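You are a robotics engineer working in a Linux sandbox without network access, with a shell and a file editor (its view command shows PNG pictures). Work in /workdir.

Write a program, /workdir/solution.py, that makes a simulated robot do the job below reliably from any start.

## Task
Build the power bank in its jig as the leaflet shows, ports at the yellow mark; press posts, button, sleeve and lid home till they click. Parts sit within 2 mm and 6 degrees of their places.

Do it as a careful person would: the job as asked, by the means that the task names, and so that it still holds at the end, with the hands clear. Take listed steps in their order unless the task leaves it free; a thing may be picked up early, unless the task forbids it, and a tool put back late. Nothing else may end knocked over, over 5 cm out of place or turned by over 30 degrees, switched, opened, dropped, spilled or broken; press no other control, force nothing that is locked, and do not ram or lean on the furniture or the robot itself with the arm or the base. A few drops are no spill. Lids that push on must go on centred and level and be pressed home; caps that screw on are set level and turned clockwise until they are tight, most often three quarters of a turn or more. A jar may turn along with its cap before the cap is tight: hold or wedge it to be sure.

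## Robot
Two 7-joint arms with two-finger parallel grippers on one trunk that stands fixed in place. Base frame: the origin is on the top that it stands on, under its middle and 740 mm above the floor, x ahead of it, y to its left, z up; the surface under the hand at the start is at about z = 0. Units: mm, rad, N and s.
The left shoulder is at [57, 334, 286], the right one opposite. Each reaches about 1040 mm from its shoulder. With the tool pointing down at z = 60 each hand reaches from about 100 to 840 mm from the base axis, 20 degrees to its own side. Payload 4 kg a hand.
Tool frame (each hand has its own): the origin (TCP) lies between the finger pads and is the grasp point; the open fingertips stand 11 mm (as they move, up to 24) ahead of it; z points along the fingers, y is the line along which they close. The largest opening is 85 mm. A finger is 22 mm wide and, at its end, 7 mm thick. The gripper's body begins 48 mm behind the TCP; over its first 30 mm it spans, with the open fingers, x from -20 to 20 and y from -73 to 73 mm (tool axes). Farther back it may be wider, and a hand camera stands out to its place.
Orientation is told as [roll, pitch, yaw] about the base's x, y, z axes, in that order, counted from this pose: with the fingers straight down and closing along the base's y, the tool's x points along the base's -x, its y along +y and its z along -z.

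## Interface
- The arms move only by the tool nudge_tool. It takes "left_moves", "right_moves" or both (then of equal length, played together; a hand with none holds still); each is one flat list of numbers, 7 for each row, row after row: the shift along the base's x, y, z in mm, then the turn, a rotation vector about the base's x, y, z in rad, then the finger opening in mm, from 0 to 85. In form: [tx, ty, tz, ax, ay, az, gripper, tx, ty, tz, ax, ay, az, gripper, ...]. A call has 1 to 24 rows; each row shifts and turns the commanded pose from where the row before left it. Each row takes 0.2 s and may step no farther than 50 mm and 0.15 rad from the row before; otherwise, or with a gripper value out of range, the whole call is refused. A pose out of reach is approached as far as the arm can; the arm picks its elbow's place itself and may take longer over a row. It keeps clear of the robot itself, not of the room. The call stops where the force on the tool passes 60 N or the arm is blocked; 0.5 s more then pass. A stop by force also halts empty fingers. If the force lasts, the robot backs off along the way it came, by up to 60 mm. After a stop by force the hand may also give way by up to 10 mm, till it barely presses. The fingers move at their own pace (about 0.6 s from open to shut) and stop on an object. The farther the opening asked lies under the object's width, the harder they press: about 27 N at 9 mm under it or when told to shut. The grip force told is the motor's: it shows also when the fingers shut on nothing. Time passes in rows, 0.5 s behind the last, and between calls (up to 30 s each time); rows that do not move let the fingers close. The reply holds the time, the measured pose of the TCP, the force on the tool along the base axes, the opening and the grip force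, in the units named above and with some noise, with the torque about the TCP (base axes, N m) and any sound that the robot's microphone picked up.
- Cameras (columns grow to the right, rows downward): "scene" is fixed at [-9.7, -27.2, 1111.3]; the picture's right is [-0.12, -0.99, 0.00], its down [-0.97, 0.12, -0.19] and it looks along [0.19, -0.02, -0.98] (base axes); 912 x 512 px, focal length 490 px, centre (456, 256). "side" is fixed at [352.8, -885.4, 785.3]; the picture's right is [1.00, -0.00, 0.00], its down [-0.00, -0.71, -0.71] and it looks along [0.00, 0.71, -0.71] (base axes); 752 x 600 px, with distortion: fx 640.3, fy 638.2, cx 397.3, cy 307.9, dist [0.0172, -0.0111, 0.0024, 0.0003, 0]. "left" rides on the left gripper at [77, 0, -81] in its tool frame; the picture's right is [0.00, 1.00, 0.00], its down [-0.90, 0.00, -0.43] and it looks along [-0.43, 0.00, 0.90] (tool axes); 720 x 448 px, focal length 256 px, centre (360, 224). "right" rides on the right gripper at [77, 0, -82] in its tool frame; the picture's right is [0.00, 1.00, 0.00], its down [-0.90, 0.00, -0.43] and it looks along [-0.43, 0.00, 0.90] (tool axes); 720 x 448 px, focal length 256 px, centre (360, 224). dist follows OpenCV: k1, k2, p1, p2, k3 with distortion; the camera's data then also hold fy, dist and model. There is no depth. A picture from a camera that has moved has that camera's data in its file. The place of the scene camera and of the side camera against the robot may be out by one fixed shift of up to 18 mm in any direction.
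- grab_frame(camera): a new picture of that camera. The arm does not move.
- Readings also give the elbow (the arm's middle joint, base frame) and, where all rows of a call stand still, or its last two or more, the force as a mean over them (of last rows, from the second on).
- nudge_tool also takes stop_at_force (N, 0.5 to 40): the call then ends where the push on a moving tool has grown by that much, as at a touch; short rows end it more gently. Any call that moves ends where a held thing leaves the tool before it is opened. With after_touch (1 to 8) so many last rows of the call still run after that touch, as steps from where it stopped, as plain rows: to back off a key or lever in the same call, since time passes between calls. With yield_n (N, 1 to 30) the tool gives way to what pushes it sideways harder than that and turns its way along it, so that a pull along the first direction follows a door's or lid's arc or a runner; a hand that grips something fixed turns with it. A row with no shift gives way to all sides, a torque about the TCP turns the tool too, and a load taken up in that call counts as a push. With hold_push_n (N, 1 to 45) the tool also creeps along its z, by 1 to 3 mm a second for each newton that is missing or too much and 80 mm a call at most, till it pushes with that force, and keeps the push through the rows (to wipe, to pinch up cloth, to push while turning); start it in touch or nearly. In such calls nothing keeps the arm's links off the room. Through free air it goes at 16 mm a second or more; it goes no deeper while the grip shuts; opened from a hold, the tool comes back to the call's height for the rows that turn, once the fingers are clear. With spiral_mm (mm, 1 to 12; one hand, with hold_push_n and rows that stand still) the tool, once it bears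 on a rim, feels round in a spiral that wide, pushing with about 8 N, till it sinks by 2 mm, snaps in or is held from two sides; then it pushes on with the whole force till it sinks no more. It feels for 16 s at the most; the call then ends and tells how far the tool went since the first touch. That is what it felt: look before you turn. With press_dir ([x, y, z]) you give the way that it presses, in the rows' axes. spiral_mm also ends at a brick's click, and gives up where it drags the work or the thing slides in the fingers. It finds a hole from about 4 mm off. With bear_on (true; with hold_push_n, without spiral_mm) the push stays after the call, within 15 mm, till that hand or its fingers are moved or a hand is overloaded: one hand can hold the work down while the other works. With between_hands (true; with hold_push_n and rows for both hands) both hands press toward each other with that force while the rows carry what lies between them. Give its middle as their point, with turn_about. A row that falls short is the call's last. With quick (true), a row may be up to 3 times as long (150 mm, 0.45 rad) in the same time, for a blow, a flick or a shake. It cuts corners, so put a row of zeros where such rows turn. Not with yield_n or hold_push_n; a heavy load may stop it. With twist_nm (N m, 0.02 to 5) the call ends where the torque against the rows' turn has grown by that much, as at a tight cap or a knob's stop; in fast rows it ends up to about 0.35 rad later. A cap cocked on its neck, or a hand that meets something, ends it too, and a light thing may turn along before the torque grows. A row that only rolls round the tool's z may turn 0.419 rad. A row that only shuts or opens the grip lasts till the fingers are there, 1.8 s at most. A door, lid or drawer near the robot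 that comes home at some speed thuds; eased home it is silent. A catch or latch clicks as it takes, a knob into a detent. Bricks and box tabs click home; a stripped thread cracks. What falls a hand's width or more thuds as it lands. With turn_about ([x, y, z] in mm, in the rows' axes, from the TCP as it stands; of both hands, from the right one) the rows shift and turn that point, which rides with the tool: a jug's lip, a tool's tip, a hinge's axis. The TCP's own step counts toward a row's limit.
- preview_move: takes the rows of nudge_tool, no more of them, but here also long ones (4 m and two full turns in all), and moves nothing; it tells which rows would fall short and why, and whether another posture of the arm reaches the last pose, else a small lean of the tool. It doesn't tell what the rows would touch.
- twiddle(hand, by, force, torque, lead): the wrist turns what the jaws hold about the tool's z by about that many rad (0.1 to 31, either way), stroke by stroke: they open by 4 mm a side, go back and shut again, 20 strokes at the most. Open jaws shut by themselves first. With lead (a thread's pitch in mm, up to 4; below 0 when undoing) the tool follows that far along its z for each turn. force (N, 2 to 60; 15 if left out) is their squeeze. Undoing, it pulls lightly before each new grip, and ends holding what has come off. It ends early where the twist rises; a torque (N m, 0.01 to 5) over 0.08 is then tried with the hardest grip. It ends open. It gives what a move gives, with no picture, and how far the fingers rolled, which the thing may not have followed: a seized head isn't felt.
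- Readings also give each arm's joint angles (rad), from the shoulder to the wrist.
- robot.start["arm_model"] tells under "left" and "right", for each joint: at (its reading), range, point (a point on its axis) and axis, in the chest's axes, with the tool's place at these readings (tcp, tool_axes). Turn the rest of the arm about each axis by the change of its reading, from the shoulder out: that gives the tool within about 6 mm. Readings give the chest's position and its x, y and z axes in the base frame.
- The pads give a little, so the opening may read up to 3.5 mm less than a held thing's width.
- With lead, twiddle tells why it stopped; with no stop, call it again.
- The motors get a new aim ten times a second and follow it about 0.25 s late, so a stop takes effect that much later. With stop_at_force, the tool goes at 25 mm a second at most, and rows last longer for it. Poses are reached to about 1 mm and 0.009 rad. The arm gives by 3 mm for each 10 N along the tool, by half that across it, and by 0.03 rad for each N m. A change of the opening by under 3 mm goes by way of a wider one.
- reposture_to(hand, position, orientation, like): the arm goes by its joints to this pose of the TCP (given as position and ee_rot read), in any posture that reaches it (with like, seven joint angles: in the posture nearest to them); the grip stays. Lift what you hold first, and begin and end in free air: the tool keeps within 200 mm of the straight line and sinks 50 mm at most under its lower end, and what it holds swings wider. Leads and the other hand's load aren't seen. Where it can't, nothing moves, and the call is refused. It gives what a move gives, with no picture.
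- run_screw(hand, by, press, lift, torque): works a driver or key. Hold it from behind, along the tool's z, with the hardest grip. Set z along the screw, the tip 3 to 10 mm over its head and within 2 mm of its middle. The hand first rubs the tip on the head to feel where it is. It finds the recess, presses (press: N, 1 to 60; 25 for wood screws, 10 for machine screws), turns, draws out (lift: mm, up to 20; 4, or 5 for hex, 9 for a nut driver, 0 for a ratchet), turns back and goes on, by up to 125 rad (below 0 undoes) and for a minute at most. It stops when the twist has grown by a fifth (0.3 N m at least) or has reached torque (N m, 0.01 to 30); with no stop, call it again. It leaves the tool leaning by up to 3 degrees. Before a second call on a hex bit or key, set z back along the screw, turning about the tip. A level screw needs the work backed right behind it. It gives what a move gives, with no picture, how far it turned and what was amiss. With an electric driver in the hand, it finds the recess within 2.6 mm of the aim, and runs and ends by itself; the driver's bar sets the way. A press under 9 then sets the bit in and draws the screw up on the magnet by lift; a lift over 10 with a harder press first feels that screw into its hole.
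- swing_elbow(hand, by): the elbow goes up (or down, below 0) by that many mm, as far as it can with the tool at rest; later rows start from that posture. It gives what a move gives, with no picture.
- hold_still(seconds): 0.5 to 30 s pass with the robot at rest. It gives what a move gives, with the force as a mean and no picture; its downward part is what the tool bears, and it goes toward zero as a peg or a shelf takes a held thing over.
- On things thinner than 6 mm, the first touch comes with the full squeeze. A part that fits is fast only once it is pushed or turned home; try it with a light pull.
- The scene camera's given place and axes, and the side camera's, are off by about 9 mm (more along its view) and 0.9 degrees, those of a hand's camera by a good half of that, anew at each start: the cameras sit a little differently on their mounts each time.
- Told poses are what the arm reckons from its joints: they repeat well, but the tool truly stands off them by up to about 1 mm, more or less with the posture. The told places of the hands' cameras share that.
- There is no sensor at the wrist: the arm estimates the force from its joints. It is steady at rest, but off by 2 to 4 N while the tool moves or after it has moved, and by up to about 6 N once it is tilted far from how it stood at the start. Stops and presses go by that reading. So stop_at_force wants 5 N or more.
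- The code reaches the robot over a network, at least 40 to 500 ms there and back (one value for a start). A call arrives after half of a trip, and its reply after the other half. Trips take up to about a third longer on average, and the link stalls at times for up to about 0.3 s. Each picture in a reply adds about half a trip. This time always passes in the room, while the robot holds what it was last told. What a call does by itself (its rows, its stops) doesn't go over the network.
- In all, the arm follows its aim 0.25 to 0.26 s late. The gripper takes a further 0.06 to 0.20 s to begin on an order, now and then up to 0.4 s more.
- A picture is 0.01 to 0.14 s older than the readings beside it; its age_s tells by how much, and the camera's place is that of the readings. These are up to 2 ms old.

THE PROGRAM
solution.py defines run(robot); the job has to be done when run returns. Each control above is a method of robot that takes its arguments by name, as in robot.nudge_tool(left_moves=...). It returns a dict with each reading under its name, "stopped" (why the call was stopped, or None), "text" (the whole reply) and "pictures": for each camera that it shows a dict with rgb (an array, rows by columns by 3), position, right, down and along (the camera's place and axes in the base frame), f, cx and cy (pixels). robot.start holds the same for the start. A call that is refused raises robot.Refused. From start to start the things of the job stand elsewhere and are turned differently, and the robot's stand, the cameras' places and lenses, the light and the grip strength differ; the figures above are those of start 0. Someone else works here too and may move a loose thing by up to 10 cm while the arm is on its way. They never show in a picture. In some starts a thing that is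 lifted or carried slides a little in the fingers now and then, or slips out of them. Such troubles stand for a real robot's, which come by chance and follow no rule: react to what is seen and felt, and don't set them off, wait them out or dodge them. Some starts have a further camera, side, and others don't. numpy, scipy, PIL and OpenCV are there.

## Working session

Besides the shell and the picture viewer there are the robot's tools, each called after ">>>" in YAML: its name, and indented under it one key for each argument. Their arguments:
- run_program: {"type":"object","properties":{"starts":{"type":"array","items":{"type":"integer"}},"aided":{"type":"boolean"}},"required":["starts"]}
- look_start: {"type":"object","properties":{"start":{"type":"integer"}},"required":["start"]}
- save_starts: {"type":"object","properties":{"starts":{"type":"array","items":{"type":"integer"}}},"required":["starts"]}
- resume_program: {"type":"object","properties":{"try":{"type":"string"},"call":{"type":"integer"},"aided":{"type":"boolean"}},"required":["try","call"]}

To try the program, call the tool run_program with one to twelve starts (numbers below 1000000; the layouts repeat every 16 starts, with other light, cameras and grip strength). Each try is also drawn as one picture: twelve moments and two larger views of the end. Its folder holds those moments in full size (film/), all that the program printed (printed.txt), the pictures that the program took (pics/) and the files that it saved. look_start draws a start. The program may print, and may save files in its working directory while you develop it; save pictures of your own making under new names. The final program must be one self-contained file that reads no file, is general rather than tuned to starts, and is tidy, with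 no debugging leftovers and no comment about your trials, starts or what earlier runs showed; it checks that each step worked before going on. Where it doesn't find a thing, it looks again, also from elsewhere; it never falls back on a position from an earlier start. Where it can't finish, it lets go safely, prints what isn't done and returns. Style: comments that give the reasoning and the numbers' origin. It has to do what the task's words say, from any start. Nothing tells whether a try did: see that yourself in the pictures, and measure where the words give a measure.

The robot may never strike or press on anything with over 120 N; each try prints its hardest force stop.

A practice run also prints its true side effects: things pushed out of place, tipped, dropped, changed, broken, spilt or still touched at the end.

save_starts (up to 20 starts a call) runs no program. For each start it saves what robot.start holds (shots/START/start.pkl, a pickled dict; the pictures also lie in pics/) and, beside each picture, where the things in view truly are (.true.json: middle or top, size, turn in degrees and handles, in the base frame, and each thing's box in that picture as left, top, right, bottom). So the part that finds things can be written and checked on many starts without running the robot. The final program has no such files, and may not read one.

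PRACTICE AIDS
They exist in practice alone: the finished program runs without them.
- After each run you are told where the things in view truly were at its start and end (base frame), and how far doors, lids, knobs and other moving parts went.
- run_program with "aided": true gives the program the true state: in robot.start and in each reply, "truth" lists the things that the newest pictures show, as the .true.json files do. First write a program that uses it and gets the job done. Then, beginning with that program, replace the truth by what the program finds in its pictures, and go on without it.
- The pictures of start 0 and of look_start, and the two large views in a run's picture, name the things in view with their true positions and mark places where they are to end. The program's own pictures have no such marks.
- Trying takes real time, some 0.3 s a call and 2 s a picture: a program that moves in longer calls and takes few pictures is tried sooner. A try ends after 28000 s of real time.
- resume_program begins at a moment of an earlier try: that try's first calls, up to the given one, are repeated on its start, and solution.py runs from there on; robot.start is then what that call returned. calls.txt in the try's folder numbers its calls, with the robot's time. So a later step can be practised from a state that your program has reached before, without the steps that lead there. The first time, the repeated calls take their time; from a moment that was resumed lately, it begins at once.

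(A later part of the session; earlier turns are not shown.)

View /tmp/a.png

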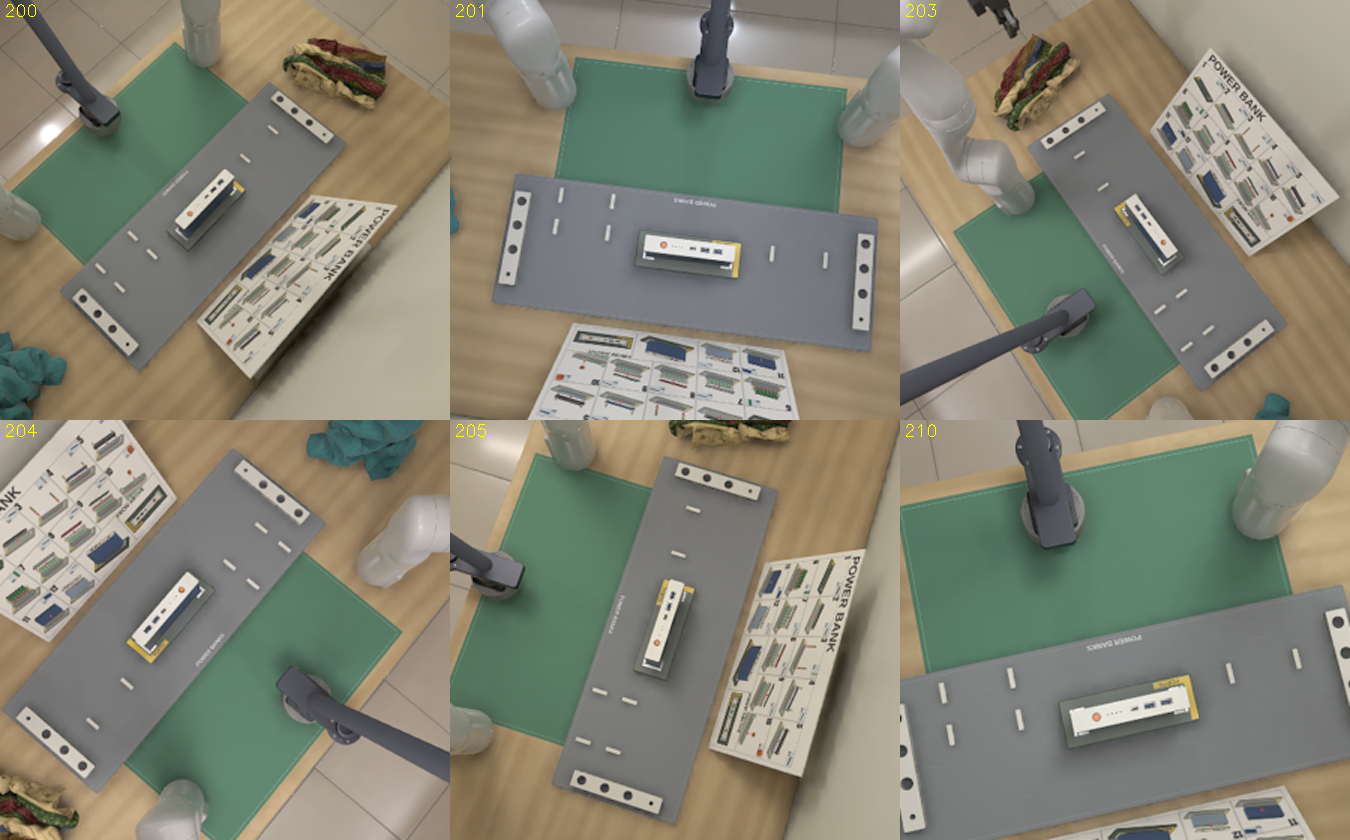

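```bash
cd /workdir && sed -n 1,58p src/10_geometry.py; cat src/20_shapes.py
```

```text
"""Build the power bank in its jig.

Both hand cameras survey the table, and edge models of the jig and of all parts
are fitted to their pictures. Each part is then picked in the leaflet's order,
stood up by a handover if it lies wrongly, measured in the fingers together
with the stack, lowered into its guides by feel, and pushed till it is at its
height or is heard to click. Whatever check fails raises a Mishap, after which
the part is looked for and tried again.

Unless a comment says otherwise, the small numbers in the planning code are
clearances in mm, chosen a little over the 1 to 2 mm to which things are known,
and "costs" are unitless weights that only rank options which are all feasible.
"""

import contextlib
import copy
import itertools
from collections import Counter, namedtuple
from functools import lru_cache

import cv2
import numpy as np
from scipy import ndimage
from scipy.optimize import least_squares, linprog
from scipy.spatial import cKDTree
from scipy.spatial.transform import Rotation

# ---------------------------------------------------------------------------
# Geometry. A pose is a 4 x 4 matrix; lengths are in mm, angles in rad.
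# ---------------------------------------------------------------------------

PI = np.pi
X, Y, Z = np.eye(3)


def unit(v):
    v = np.asarray(v, float)
    return v / np.maximum(np.linalg.norm(v, axis=-1, keepdims=True), 1e-9)


def length(v):
    return np.linalg.norm(v, axis=-1)


def pose(place=(0, 0, 0), axes=np.eye(3)):
    result = np.eye(4)
    result[:3, :3], result[:3, 3] = axes, place
    return result


def shift(x=0.0, y=0.0, z=0.0):
    return pose((x, y, z))


def turn(vector):
    return pose(axes=cv2.Rodrigues(np.array(vector, float))[0])


# ---------------------------------------------------------------------------
# What the things look like. The sizes were measured in close pictures; x runs
# along the bank, with the ports at -x, and z = 0 is the underside.
# ---------------------------------------------------------------------------

ANY, STEEL, DARK, WHITE, YELLOW, BLUE, RED, ORANGE, GLOSSY_ORANGE, GREEN, GLOSSY_GREEN, BRASS = range(12)
# A colour is a stretch from pale to full in the plane of log(red / green) and
# log(blue / green), with a tolerance, and a range of brightness (table = 105).
COLOURS = np.array([
    (0, 0, 0, 0.01, 9, -99, 999),
    (-0.05, 0.05, 0.03, -0.06, 0.17, -99, 999),
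    (0, 0, -0.05, -0.05, 0.17, -99, 105),
    (0, 0, 0.03, -0.06, 0.15, 105, 999),
    (0.1, -0.5, 0.17, -1.1, 0.15, 110, 999),
    (-0.1, 0.28, -0.4, 0.55, 0.15, -99, 999),
    (0.45, -0.04, 1.25, -0.12, 0.17, -99, 999),
    (0.42, -0.38, 0.7, -0.9, 0.15, -99, 999),
    (0.2, -0.05, 0.7, -0.9, 0.15, -99, 999),
    (-0.2, -0.32, -0.7, -0.6, 0.15, -99, 999),
    (-0.22, -0.27, -0.72, -0.56, 0.18, -99, 999),
    (0.15, -0.52, 0.28, -1.2, 0.15, -99, 999)], np.float32)


class Shape:
    """Solid boxes, and points along the outlines of the faces.

    Each row of `marks` holds a point, the way out of its face, the face's
    normal, the length of outline that it stands for and the face's colour.
    The flank of a rod has no normal: there the point lies on the axis, and
    the way out is as long as the radius.
    """

    def __init__(self, marks=(), blocks=Boxes(), rods=Boxes(), grazing=0.12):
        self.marks, self.blocks, self.rods = np.reshape(marks, (-1, 11)), blocks, rods
        self.grazing = grazing  # a face that is seen at a flatter angle does not count
        self.solids = blocks + rods
        # Only what surely lies inside the shape is taken to hide an edge.
        self.hiders = (blocks + Boxes(rods.frames, rods.halves * (0.7, 0.7, 1))).grown(-0.15)

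    def __add__(self, other):
        return Shape(np.concatenate([self.marks, other.marks]), self.blocks + other.blocks, self.rods + other.rods)

    @property
    def middle(self):
        return self.solids.bounds().mean(axis=0)

    def at(self, frame):
        marks = self.marks.copy()
        marks[:, :9] = (marks[:, :9].reshape(-1, 3) @ frame[:3, :3].T).reshape(-1, 9)
        marks[:, :3] += frame[:3, 3]
        return Shape(marks, self.blocks.at(frame), self.rods.at(frame))

    def unlike(self, other):
        """The same solids with only those outlines that the other shape does not have."""
        point, out, normal = np.split(self.marks[:, :9], 3, axis=1)
        scale = np.repeat((1, 2, 2), 3)
        distance, twin = cKDTree(other.marks[:, :9] * scale).query(self.marks[:, :9] * scale)
        across = np.abs(((other.marks[twin, :3] - point) * out).sum(axis=1))
        own = (length(normal) > 0.5) & ((distance > 1.3) | (across > 0.5))  # marks are 1.2 mm apart
        return Shape(self.marks[own], self.blocks, self.rods, grazing=0.3)

    def outline(self, eye):
        """Points, tangents, ways out and colours of the faces turned to the eye."""
        point, out, normal, span, colour = np.split(self.marks.copy(), (3, 6, 9, 10), axis=1)
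        flank = length(normal) < 0.5
        axis, radius, sight = unit(out[flank]), length(out[flank])[:, None], eye - point[flank]
        sight -= axis * (sight * axis).sum(axis=1, keepdims=True)
        sine = np.minimum(radius / (length(sight)[:, None] + 1e-6), 1)
        normal[flank], out[flank] = unit(sight), np.cross(axis, unit(sight))
        point[flank] += radius * (out[flank] * np.sqrt(1 - sine ** 2) + normal[flank] * sine)
        facing = (unit(eye - point) * normal).sum(axis=1) > self.grazing
        tangent = np.cross(normal, out) * span
        return point[facing], tangent[facing], out[facing], colour[facing, 0].astype(int)


def marked(points, out, normal, span, colour):
    columns = [np.broadcast_to(v, points.shape) for v in (points, out, normal)]
    return Shape(np.column_stack(columns + [np.full((len(points), 2), (span, colour))]))


def stations(low, high):
    """Places about 1.2 mm apart along an edge, clear of its rounded corners."""
    inset = min(2.0, (high - low) / 4)
    return np.linspace(low + inset, high - inset, max(2, int((high - low - 2 * inset) / 1.2)))


def panel(x, y, z, colour, facing=1, out=1):
    """A level rectangle; with out = -1, a window in a face of that colour."""
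    spans, result = extents(x, y), Shape()
    for axis, side in itertools.product((0, 1), (0, 1)):
        along, across = np.eye(3)[[1 - axis, axis]]
        points = np.outer(stations(*spans[1 - axis]), along) + across * spans[axis, side] + Z * z
        result += marked(points, across * (2 * side - 1) * out, Z * facing, 1.2, colour)
    return result


def spokes(count):
    """So many level directions, evenly spread."""
    angles = np.linspace(0, 2 * PI, count, endpoint=False)
    return np.outer(np.cos(angles), X) + np.outer(np.sin(angles), Y)


def rim_spokes(radius):
    """The directions to points 0.8 mm apart on a circle."""
    return spokes(int(2 * PI * radius / 0.8))


def disc(radius, z, colour, facing=1):
    return marked(rim_spokes(radius) * radius + Z * z, rim_spokes(radius), Z * facing, 1.2, colour)


def holes(places, radius, z, colour, facing=1):
    rim = marked(rim_spokes(radius) * radius + Z * z, -rim_spokes(radius), Z * facing, 1.2, colour)
    return sum((rim.at(shift(x)) for x in places), Shape())


def block(x, y, z, colour):
    spans, result = extents(x, y, z), Shape(blocks=box(x, y, z))
    for axis, side in itertools.product(range(3), (0, 1)):
        order = np.roll(range(3), 2 - axis)
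        face = panel(*spans[order[:2]], spans[axis, side], colour, facing=2 * side - 1)
        result += face.at(pose(axes=np.eye(3)[:, order]))
    return result


def topped(x, y, z, colour=WHITE):
    """A metal box of which only the top has a steady look."""
    return Shape(blocks=box(x, y, z)) + panel(x, y, z[1], colour)


def rod(radius, low, high, colour):
    result, around = Shape(rods=box(radius, radius, (low, high))), rim_spokes(radius)
    for end, way in ((low, -Z), (high, Z)):
        result += marked(around * radius + Z * end, way, around, 1.2, colour)
        result += marked(np.outer(stations(low, high), Z), way * radius, 0, 1.2, colour)
    return result


def both_ends(shape):
    return shape + shape.at(turn(Z * PI))


POST_PLACES, CELL_PLACES, SWITCH_PLACE = (-73, 73), (-55, -33, -11, 11, 33, 55), 48
MAT_TOP, JIG_TOP = 8, 22

RACK = block(95, 16, (0, 14), WHITE) + holes((-75, -25, 25), 9.5, 14, WHITE) + holes((75,), 4.5, 14, WHITE)
# The jig's origin is the middle of its pocket's floor. The sides of its steel
# stops mirror the room, so only their tops count.
JIG = (panel(103.3, 37.1, -0.6, DARK) + Shape(blocks=box(103, 37, (MAT_TOP - JIG_TOP, -0.6)))
       + both_ends(topped((84.2, 89.5), 20.5, (0, 4.3)) + topped((66.5, 83), (16, 20.5), (0, 4.3))
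                   + topped((66.5, 83), (-20.5, -16), (0, 4.3)))
       + panel((-103, -92), 34.2, 0, YELLOW) + panel((-92, -45), (-34.2, -24), 0, YELLOW))


def bar(height, colour):
    """A part that is threaded on the two posts."""
    return (block(79.9, 11.95, (0, height), colour) + holes(POST_PLACES, 4.4, height, colour)
            + holes(POST_PLACES, 4.4, 0, colour, facing=-1))


def rail(colour):
    """The metal strip shows on both faces, its contact spots only on top."""
    return (bar(4.2, colour) + panel(66.2, 4.1, 4.2, colour, out=-1) + panel(66.2, 4.1, 0, colour, -1, out=-1)
            + holes(CELL_PLACES, 2.5, 4.2, ANY))


def socket(x, half_width):
    """Of a board that has rolled over, only the sockets' flanks tell which end is which."""
    flanks = (panel(x, (1, 12.8), side * half_width, STEEL, facing=side).at(turn(X * PI / 2)) for side in (-1, 1))
    return sum(flanks, topped(x, half_width, (1, 12.8), STEEL))


def lid_openings(z, facing):
    windows = [panel((x - w, x + w), h, z, WHITE, facing, out=-1)
               for x, w, h in ((-52, 8.3, 4.5), (-28, 8.3, 4.5), (-6, 5.5, 2.8))]
    return sum(windows, holes((SWITCH_PLACE,), 6.2, z, WHITE, facing))


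SHAPES = {
    "jig": JIG,
    "rack": RACK,
    "foot": block(82.9, 14.85, (0, 6), DARK) + block(80.1, 12.05, (6, 10), DARK) + holes(POST_PLACES, 4.8, 10, DARK),
    "post": rod(4, 1.3, 87.7, BRASS) + disc(2.7, 89, BRASS) + disc(2.7, 0, BRASS, facing=-1),
    "minus rail": rail(BLUE),
    "plus rail": rail(RED),
    "deep spacer": (bar(20, DARK) + holes(CELL_PLACES, 10.4, 20, DARK) + holes(CELL_PLACES, 9.55, 19.9, DARK)
                    + holes(CELL_PLACES, 9.55, 0, DARK, -1)),
    "cell": (rod(9, 0.6, 64.4, GREEN) + disc(8.8, 64.7, GREEN) + disc(8.8, 0.3, GREEN, facing=-1)
             + disc(6.75, 65, ANY) + disc(6.45, 0, ANY, facing=-1)
             + rod(3.4, 65, 66.8, ANY) + disc(3.4, 66.8, ANY)),
    "shallow spacer": bar(12, WHITE) + holes(CELL_PLACES, 5.3, 12, WHITE) + holes(CELL_PLACES, 10.45, 0, WHITE, -1),
    "board": (bar(1.4, GLOSSY_GREEN) + socket((-59.3, -44.7), 3.4) + socket((-35.3, -20.7), 3.4)
              + socket((-10.5, -1.5), 1.7) + topped((44.6, 51.4), 3.4, (1, 4.5), STEEL)),
    "button": (rod(5, 0, 9.5, ORANGE) + disc(5.2, 9.2, ORANGE) + disc(4.3, 10, GLOSSY_ORANGE)
               + disc(5, 0, ORANGE, facing=-1)),
    "sleeve": (block(83, 14.9, (0, 88), BLUE) + panel(80.9, 12.8, 88, BLUE, out=-1)
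               + panel(80.9, 12.8, 0, BLUE, -1, out=-1)),
    "lid": (block(80.1, 12, (0, 4.5), WHITE) + block(83, 15, (4.5, 10), WHITE)
            + lid_openings(10, 1) + lid_openings(0, -1)),
}

# The leaflet's steps. `x` is the part's place along the bank; `entry` and `seat`
# are the heights of its underside over the jig's floor where it first meets
# what is built, and where it is home.
Step = namedtuple("Step", "kind x entry seat")
STEPS = [Step("foot", 0, 5, 0),
         *(Step("post", x, 10, 2) for x in POST_PLACES),
         Step("minus rail", 0, 91, 10),
         Step("deep spacer", 0, 91, 14),
         *(Step("cell", x, 34, 14) for x in CELL_PLACES),
         Step("shallow spacer", 0, 91, 70),
         Step("plus rail", 0, 91, 82),
         Step("board", 0, 91, 86),
         Step("button", SWITCH_PLACE, 95, 90),
         Step("sleeve", 0, 91, 6),
         Step("lid", 0, 101, 89.5)]
```

```bash
cd /workdir && cat src/30_camera.py src/40_fit.py
```

```text
# ---------------------------------------------------------------------------
# The gripper's shape, and the hand cameras
# ---------------------------------------------------------------------------

def fingertip(opening):
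    """How far the fingertips stand ahead of the TCP.

    The fingers swing on 57 mm links, which gives the data sheet's 11 mm when
    open and 24 mm when shut.
    """
    return np.sqrt(57.15 ** 2 - (opening / 2 - 5.3) ** 2) - 33.0


def link_box(start, end, half_width):
    """A link between two joints, which are given by their y and z."""
    start, end = np.r_[0, start], np.r_[0, end]
    return box(half_width, 7, length(end - start) / 2 + 6).at(pose((start + end) / 2) @ turn(swing(Z, end - start)))


def gripper_boxes(opening):
    """Fingers, links and palm in the tool frame, as the other hand's camera shows them."""
    tip, inner = fingertip(opening), opening / 2
    finger = (box(11, (inner, inner + 7.5), (tip - 40, tip))
              + box(8, (inner + 7, inner + 11), (tip - 14, tip - 4))
              + box(8, (inner + 7, inner + 14), (tip - 42, tip - 11))
              + box(14, (inner + 1, inner + 30), (tip - 62, tip - 41))
              + link_box((12.7, -78), (inner + 7.4, tip - 48), 19.5)
              + link_box((60, -82), (inner + 26, tip - 59), 15))
    return finger + finger.at(turn(Z * PI)) + box(20, 30, (-140, -50)) + box(38, 43, (-140, -68))


# The camera in the tool frame, by the data sheet.
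NOMINAL_MOUNT = pose((76.8, 0, -81.4), np.array([[0, 1, 0], unit([-0.9028, 0, -0.43]),
                                                 unit([-0.43, 0, 0.9028])]).T)


class Lens:
    """What is learnt about one hand camera: its mounting error and colour cast."""

    def __init__(self):
        self.error = np.eye(4)
        self.gain = np.ones(3, np.float32)


class View:
    """One picture of a hand camera."""

    def __init__(self, picture, tool, opening, lens):
        self.rgb = np.ascontiguousarray(picture["rgb"], np.uint8)
        self.tool, self.opening, self.lens = tool, opening, lens
        self.f, self.mask = picture["f"], None
        self.hiders = Boxes()  # what is in the way in this picture only
        # The light comes from above: what faces a level hand gets little more than half of it.
        self.dimness = 1.8 + 0.8 * float(tool[2, 2])
        self.centre = np.array([picture["cx"], picture["cy"]]) - 0.5  # pixel centres
        # The told camera and the told tool each have a small error of their
        # own, so the mean of the two is taken.
        axes = np.array([picture["right"], picture["down"], picture["along"]]).T
        by_tool = tool @ NOMINAL_MOUNT
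        gap = inverse(by_tool) @ pose(picture["position"], axes)
        self.told = by_tool @ pose(gap[:3, 3] / 2) @ turn(turn_of(gap) / 2)

    @property
    def frame(self):
        return self.told @ self.lens.error

    @property
    def eye(self):
        return self.frame[:3, 3]

    def in_hand(self, hiders):
        """The same picture with the tool frame as its world: held things stand still in it."""
        view, back = copy.copy(self), inverse(self.tool)
        view.told, view.tool = back @ self.told, np.eye(4)
        # Between the pads a thing shows in front of the fingers, so they are not masked but only hide.
        view.hiders = hiders.at(back) + gripper_boxes(self.opening + 1.5)
        view.mask = np.pad(np.ones_like(self.rgb[4:-4, 4:-4, 0]), 4)
        return view

    def project(self, points):
        local = apply(inverse(self.frame), points)
        return local[..., :2] / np.maximum(local[..., 2:], 1.0) * self.f + self.centre

    def shows(self, points):
        """Which points lie in the picture, and not behind the hand's own fingers."""
        if self.mask is None:
            self.mask = cv2.erode(self.free_mask(), np.ones((7, 7), np.uint8), borderValue=0)
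        pixels = np.clip(self.project(points) + 0.5, 0, np.subtract(self.mask.shape[::-1], 1)).astype(int)
        return self.mask[pixels[..., 1], pixels[..., 0]] > 0

    def free_mask(self):
        """1 where the picture shows the room, 0 on the hand's own fingers."""
        mask = np.ones(self.rgb.shape[:2], np.uint8)
        for corners in self.project(gripper_boxes(self.opening).grown(1.5).at(self.tool).corners()):
            cv2.fillConvexPoly(mask, cv2.convexHull(corners.astype(np.int32)), 0)
        return mask


def sample(image, pixels, interpolation=cv2.INTER_LINEAR):
    pixels = pixels.astype(np.float32)
    return cv2.remap(image, pixels[..., 0], pixels[..., 1], interpolation)


def balance_colours(views):
    """Make the greys grey, and give the table a set brightness."""
    pixels = np.concatenate([view.rgb[:250:8, ::8].reshape(-1, 3) for view in views]) + 1.0
    ratios = pixels / pixels[:, 1:2]
    cast = np.median(ratios[np.abs(np.log(ratios)).max(axis=1) < 0.15], axis=0)
    views[0].lens.gain = (105 / np.median(pixels[:, 1]) / cast).astype(np.float32)


def trim_colours(views, points):
    """Take out what is left of the cast, by points that are mostly grey and lit like the parts."""
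    pixels = np.concatenate([sample(view.rgb, view.project(points[None]))[0, view.shows(points)] for view in views])
    pixels = (pixels + 1.0) * views[0].lens.gain
    views[0].lens.gain /= np.median(pixels / pixels[:, 1:2], axis=0)


def matched_rays(views):
    """Features seen in two views each: the view numbers and the camera rays."""
    sift = cv2.SIFT_create(nfeatures=900, contrastThreshold=0.02, enable_precise_upscale=True)
    features = []
    for view in views:
        mask = cv2.erode(view.free_mask(), np.ones((25, 25), np.uint8))
        keys, descriptors = sift.detectAndCompute(cv2.cvtColor(view.rgb, cv2.COLOR_RGB2GRAY), mask)
        sharp = [n for n, key in enumerate(keys) if key.size < 7]  # big blobs are placed loosely
        rays = unit([[*(keys[n].pt - view.centre), view.f] for n in sharp])
        features.append((rays, descriptors[sharp]) if len(sharp) > 2 else None)
    numbers, rays = [], []
    for i, j in itertools.combinations(range(len(views)), 2):
        if features[i] and features[j] and length(views[i].eye - views[j].eye) > 25:
            for best, second in cv2.BFMatcher().knnMatch(features[i][1], features[j][1], k=2):
                if best.distance < 0.7 * second.distance:  # Lowe's ratio test
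                    numbers.append((i, j))
                    rays.append((features[i][0][best.queryIdx], features[j][0][best.trainIdx]))
    return np.array(numbers), np.array(rays)


def feature_points(views):
    """Where the features lie whose two rays meet within a pixel's width, at a fair angle."""
    numbers, rays = matched_rays(views)
    frames = np.array([view.frame for view in views])[numbers]
    first, second = np.einsum("nkij,nkj->kni", frames[..., :3, :3], rays)
    base, normal = frames[:, 1, :3, 3] - frames[:, 0, :3, 3], np.cross(first, second)
    distance = (np.cross(base, second) * normal).sum(axis=1) / (length(normal) ** 2 + 1e-9)
    meet = (np.abs((base * unit(normal)).sum(axis=1)) < 0.8) & (length(normal) > 0.15) & (distance > 0)
    return (frames[:, 0, :3, 3] + first * distance[:, None])[meet]


def calibrate_by_features(views):
    """Find the mounting error that makes the rays to each feature meet."""
    numbers, rays = matched_rays(views)
    told = np.array([view.told for view in views])

    def misses(error, keep):
        frames = (told @ pose(error[:3]) @ turn(error[3:]))[numbers[keep]]
        world = np.einsum("nkij,nkj->nki", frames[..., :3, :3], rays[keep])
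        base = frames[:, 1, :3, 3] - frames[:, 0, :3, 3]
        spans = np.cross(base[:, None], world)
        return views[0].f * (spans[:, 0] * world[:, 1]).sum(axis=1) / length(spans.reshape(-1, 6))

    error = np.zeros(6)
    # Pixels. A mount that is 10 mm and a degree off misses by up to about 15.
    for gate, scale in ((18, 3), (4, 0.6), (1.2, 0.2)):
        keep = np.abs(misses(error, slice(None))) < gate
        error = least_squares(misses, error, args=(keep,), loss="cauchy", f_scale=scale, x_scale="jac").x
    views[0].lens.error = pose(error[:3]) @ turn(error[3:])

# ---------------------------------------------------------------------------
# Fitting a shape to pictures
# ---------------------------------------------------------------------------

STEP = 0.5  # pixels between the samples of a profile


def colour_match(rgb, colour, dimness=1.0):
    """How well each pixel fits a colour, from 0 to 1."""
    pale_x, pale_y, full_x, full_y, tolerance, darkest, brightest = np.moveaxis(COLOURS[colour], -1, 0)
    red, green, blue = np.moveaxis(rgb, -1, 0)
    x, y = np.log((red + 12) / (green + 12)) - pale_x, np.log((blue + 12) / (green + 12)) - pale_y
    run_x, run_y = full_x - pale_x, full_y - pale_y
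    along = np.clip((x * run_x + y * run_y) / (run_x ** 2 + run_y ** 2), 0, 1)
    hue = np.exp(-0.5 * ((x - along * run_x) ** 2 + (y - along * run_y) ** 2) / tolerance ** 2)
    bright = np.maximum(np.maximum(red, green), blue)
    return hue * np.clip(np.minimum(bright * dimness - darkest, brightest - bright) / 60 + 0.5, 0, 1)


class Edges:
    """A shape's outline in one view, with the picture's edges across it."""

    def __init__(self, view, shape, hiders, spacing):
        self.view = view
        point, tangent, out, colour = shape.outline(view.eye)
        pixel = view.project(point)
        along = view.project(point + tangent) - pixel
        # Thin the points out to an even spacing in the picture.
        inside = view.shows(point)
        keep = np.flatnonzero(np.diff((length(along) * inside).cumsum() // spacing, prepend=0))
        keep = keep[~(hiders + shape.hiders + view.hiders).hide(view.eye, point[keep])]
        self.point, self.pixel, self.colour = point[keep], pixel[keep], colour[keep]
        self.along = unit(along[keep])
        self.normal = self.along[:, ::-1] * (-1, 1)  # out of the face, as it is seen from the front

    def __len__(self):
        return len(self.point)

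    def rates(self, pivot):
        """Pixels that each point moves outward per shift and turn of the pivot frame."""
        camera = self.view.frame
        local = apply(inverse(camera), self.point)
        push = np.column_stack([self.normal, -(self.normal * local[:, :2]).sum(axis=1) / local[:, 2]])
        push = (push * self.view.f / local[:, 2:]) @ camera[:3, :3].T @ pivot[:3, :3]
        return np.column_stack([push, np.cross(apply(inverse(pivot), self.point), push)])

    def scan(self, reach):
        """The edges within reach: how much each looks like the face's, and its offset."""
        steps = int(reach / STEP) + 6
        offsets = np.arange(-steps, steps + 1) * STEP
        line = self.pixel[:, None] + self.normal[:, None] * offsets[:, None]
        left, middle, right = (sample(self.view.rgb, line + self.along[:, None] * side, cv2.INTER_CUBIC)
                               .astype(np.float32) for side in (-1, 0, 1))
        rgb = ndimage.gaussian_filter1d(left + middle + right, 1.1, axis=1) / 3
        slope = length(np.gradient(rgb, STEP, axis=1))
        sideways = ndimage.uniform_filter1d(length(right - left), 3, axis=1) / 2
        before, after = np.roll(slope, 1, axis=1), np.roll(slope, -1, axis=1)
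        peak = (slope > before) & (slope >= after) & (np.abs(offsets) <= reach)
        where = offsets + STEP * 0.5 * (after - before) / np.maximum(2 * slope - before - after, 1e-3) * peak
        # Grain gives slopes of about 2 levels a pixel, more where it is bright.
        contrast = np.maximum(slope ** 2 - sideways ** 2, 0) / (2.5 + rgb.mean(axis=2) / 25) ** 2
        inner = colour_match(rgb * self.view.lens.gain, self.colour[:, None], self.view.dimness)
        inner = np.maximum(np.roll(inner, 2, axis=1), np.roll(inner, 4, axis=1))
        return peak * contrast / (1 + contrast) * (0.15 + 0.85 * inner), where


def moved(pivot, change):
    """The move that a shift and a turn in the pivot frame come to."""
    return pivot @ pose(change[:3]) @ turn(change[3:]) @ inverse(pivot)


def best_change(score, rates, spread, so_far):
    """The small move that puts most points on edges, by a cross-entropy search.

    The edges are blurred as widely as the tries scatter, so the search goes from
    coarse to fine. A weak pull toward the guess settles what the edges leave open.
    """
    random = np.random.default_rng(0)
    rows, middle = np.arange(len(score))[:, None] * score.shape[1], score.shape[1] // 2
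    mean, scatter = np.zeros(6), np.eye(6)
    for _ in range(9):
        tries = mean + random.standard_normal((160, 6)) @ np.linalg.cholesky(scatter).T
        offsets = (rates * spread / STEP) @ tries.T
        blur = np.clip(0.5 * np.median(offsets.std(axis=1)), 1.2, 12)
        soft = np.minimum(ndimage.gaussian_filter1d(score, blur, axis=1) * blur * 2.5, 1)
        columns = np.clip(offsets + middle + 0.5, 0, 2 * middle).astype(int)
        merit = soft.ravel()[rows + columns].mean(axis=0) - 0.004 * ((tries + so_far / spread) ** 2).sum(axis=1)
        elite = tries[np.argsort(-merit)[:20]]
        mean, scatter = elite.mean(axis=0), 0.7 * np.cov(elite.T) + 0.3 * scatter
    return mean * spread


def nearest_edges(score, where, offsets, width):
    """For each point, the weight and offset of the best edge near it."""
    weights = score * np.exp(-0.5 * ((where - offsets[:, None]) / width) ** 2)
    best = (np.arange(len(score)), weights.argmax(axis=1))
    return weights[best], where[best]


def polish(score, where, rates, spread, so_far, worth=150):
    """Least squares on the nearest edges. Neighbours share their errors, so all
    of them count as no more than `worth` edges that are good to a pixel."""
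    change = np.zeros(len(spread))
    for width in (1.2, 1.0, 0.8, 0.6, 0.6):
        weight, offset = nearest_edges(score, where, rates @ change, width)
        weight = weight * worth / max(weight.sum(), worth)
        normal = rates.T @ (rates * weight[:, None]) + np.diag(spread ** -2.0)
        change = np.linalg.solve(normal, rates.T @ (weight * offset) - so_far / spread ** 2)
    return change


def fit(shape, frame, views, spread, hiders=Boxes(), pivot=None):
    """Move a shape from a guess onto its edges in the views.

    `spread` tells how far off the guess may be, in shifts and turns of the
    pivot frame (by default the shape's axes, at its middle). Returns the
    pose and the share of the outline that the pictures bear out.
    """
    pivot = frame @ pose(shape.middle) if pivot is None else pivot
    spread, total, share = np.array(spread, float), np.zeros(6), 0.0
    hiders = hiders.near(pivot[:3, 3], 250)
    for searching, spacing in ((True, 5), (False, 3), (False, 3)):
        placed = shape.at(moved(pivot, total) @ frame)
        outlines = [edges for view in views if len(edges := Edges(view, placed, hiders, spacing))]
        if sum(map(len, outlines)) < 6:
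            return frame, 0.0
        rates = np.concatenate([edges.rates(pivot) for edges in outlines])
        reach = np.clip(2.5 * np.percentile(length(rates * spread), 90), 3, 40) if searching else 3
        score, where = map(np.concatenate, zip(*(edges.scan(reach) for edges in outlines)))
        change = best_change(score, rates, spread, total) if searching else polish(score, where, rates, spread, total)
        total += change
        # Each axis needs its own support, or any long edge would pass for a bar.
        telling = unit(rates[:, :3]) ** 2 + 1e-3
        share = np.cbrt(np.prod(nearest_edges(score, where, rates @ change, 1.0)[0] @ telling / telling.sum(axis=0)))
    return moved(pivot, total) @ frame, share


def evidence(shape, views, hiders=Boxes(), chance=0.4):
    """The length of outline (half pixels) that the pictures bear out, beyond the share that chance would."""
    total = 0.0
    for view in views:
        if len(edges := Edges(view, shape, hiders, 1.5)):
            total += 3 * (nearest_edges(*edges.scan(3), np.zeros(len(edges)), 0.8)[0] - chance).sum()
    return total


def calibrate_by_shapes(views, things):
    """Trim a camera's mount on level things of known height, and their places with it."""
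    # The features alone leave the mount least sure along its line of sight.
    spread = np.array([(0.7, 1.0, 2.0, 0.002, 0.002, 0.002)] + [(2, 2, 0.01, 1e-4, 1e-4, 0.01)] * len(things)).ravel()
    total = np.zeros(len(spread))
    for _ in range(4):
        scans, rates = [], []
        for (number, thing), view in itertools.product(enumerate(things, 1), views):
            if len(edges := Edges(view, thing.shape.at(thing.frame), Boxes(), 10)):
                rate = np.zeros((len(edges), 1 + len(things), 6))
                rate[:, 0], rate[:, number] = -edges.rates(view.frame), edges.rates(thing.frame)
                scans.append(edges.scan(3))
                rates.append(rate.reshape(len(edges), -1))
        change = polish(*map(np.concatenate, (*zip(*scans), rates)), spread, total, worth=2000)
        total += change
        mount, *others = (moved(np.eye(4), step) for step in change.reshape(-1, 6))
        views[0].lens.error = views[0].lens.error @ mount
        for thing, move in zip(things, others):
            thing.frame = thing.frame @ move
```

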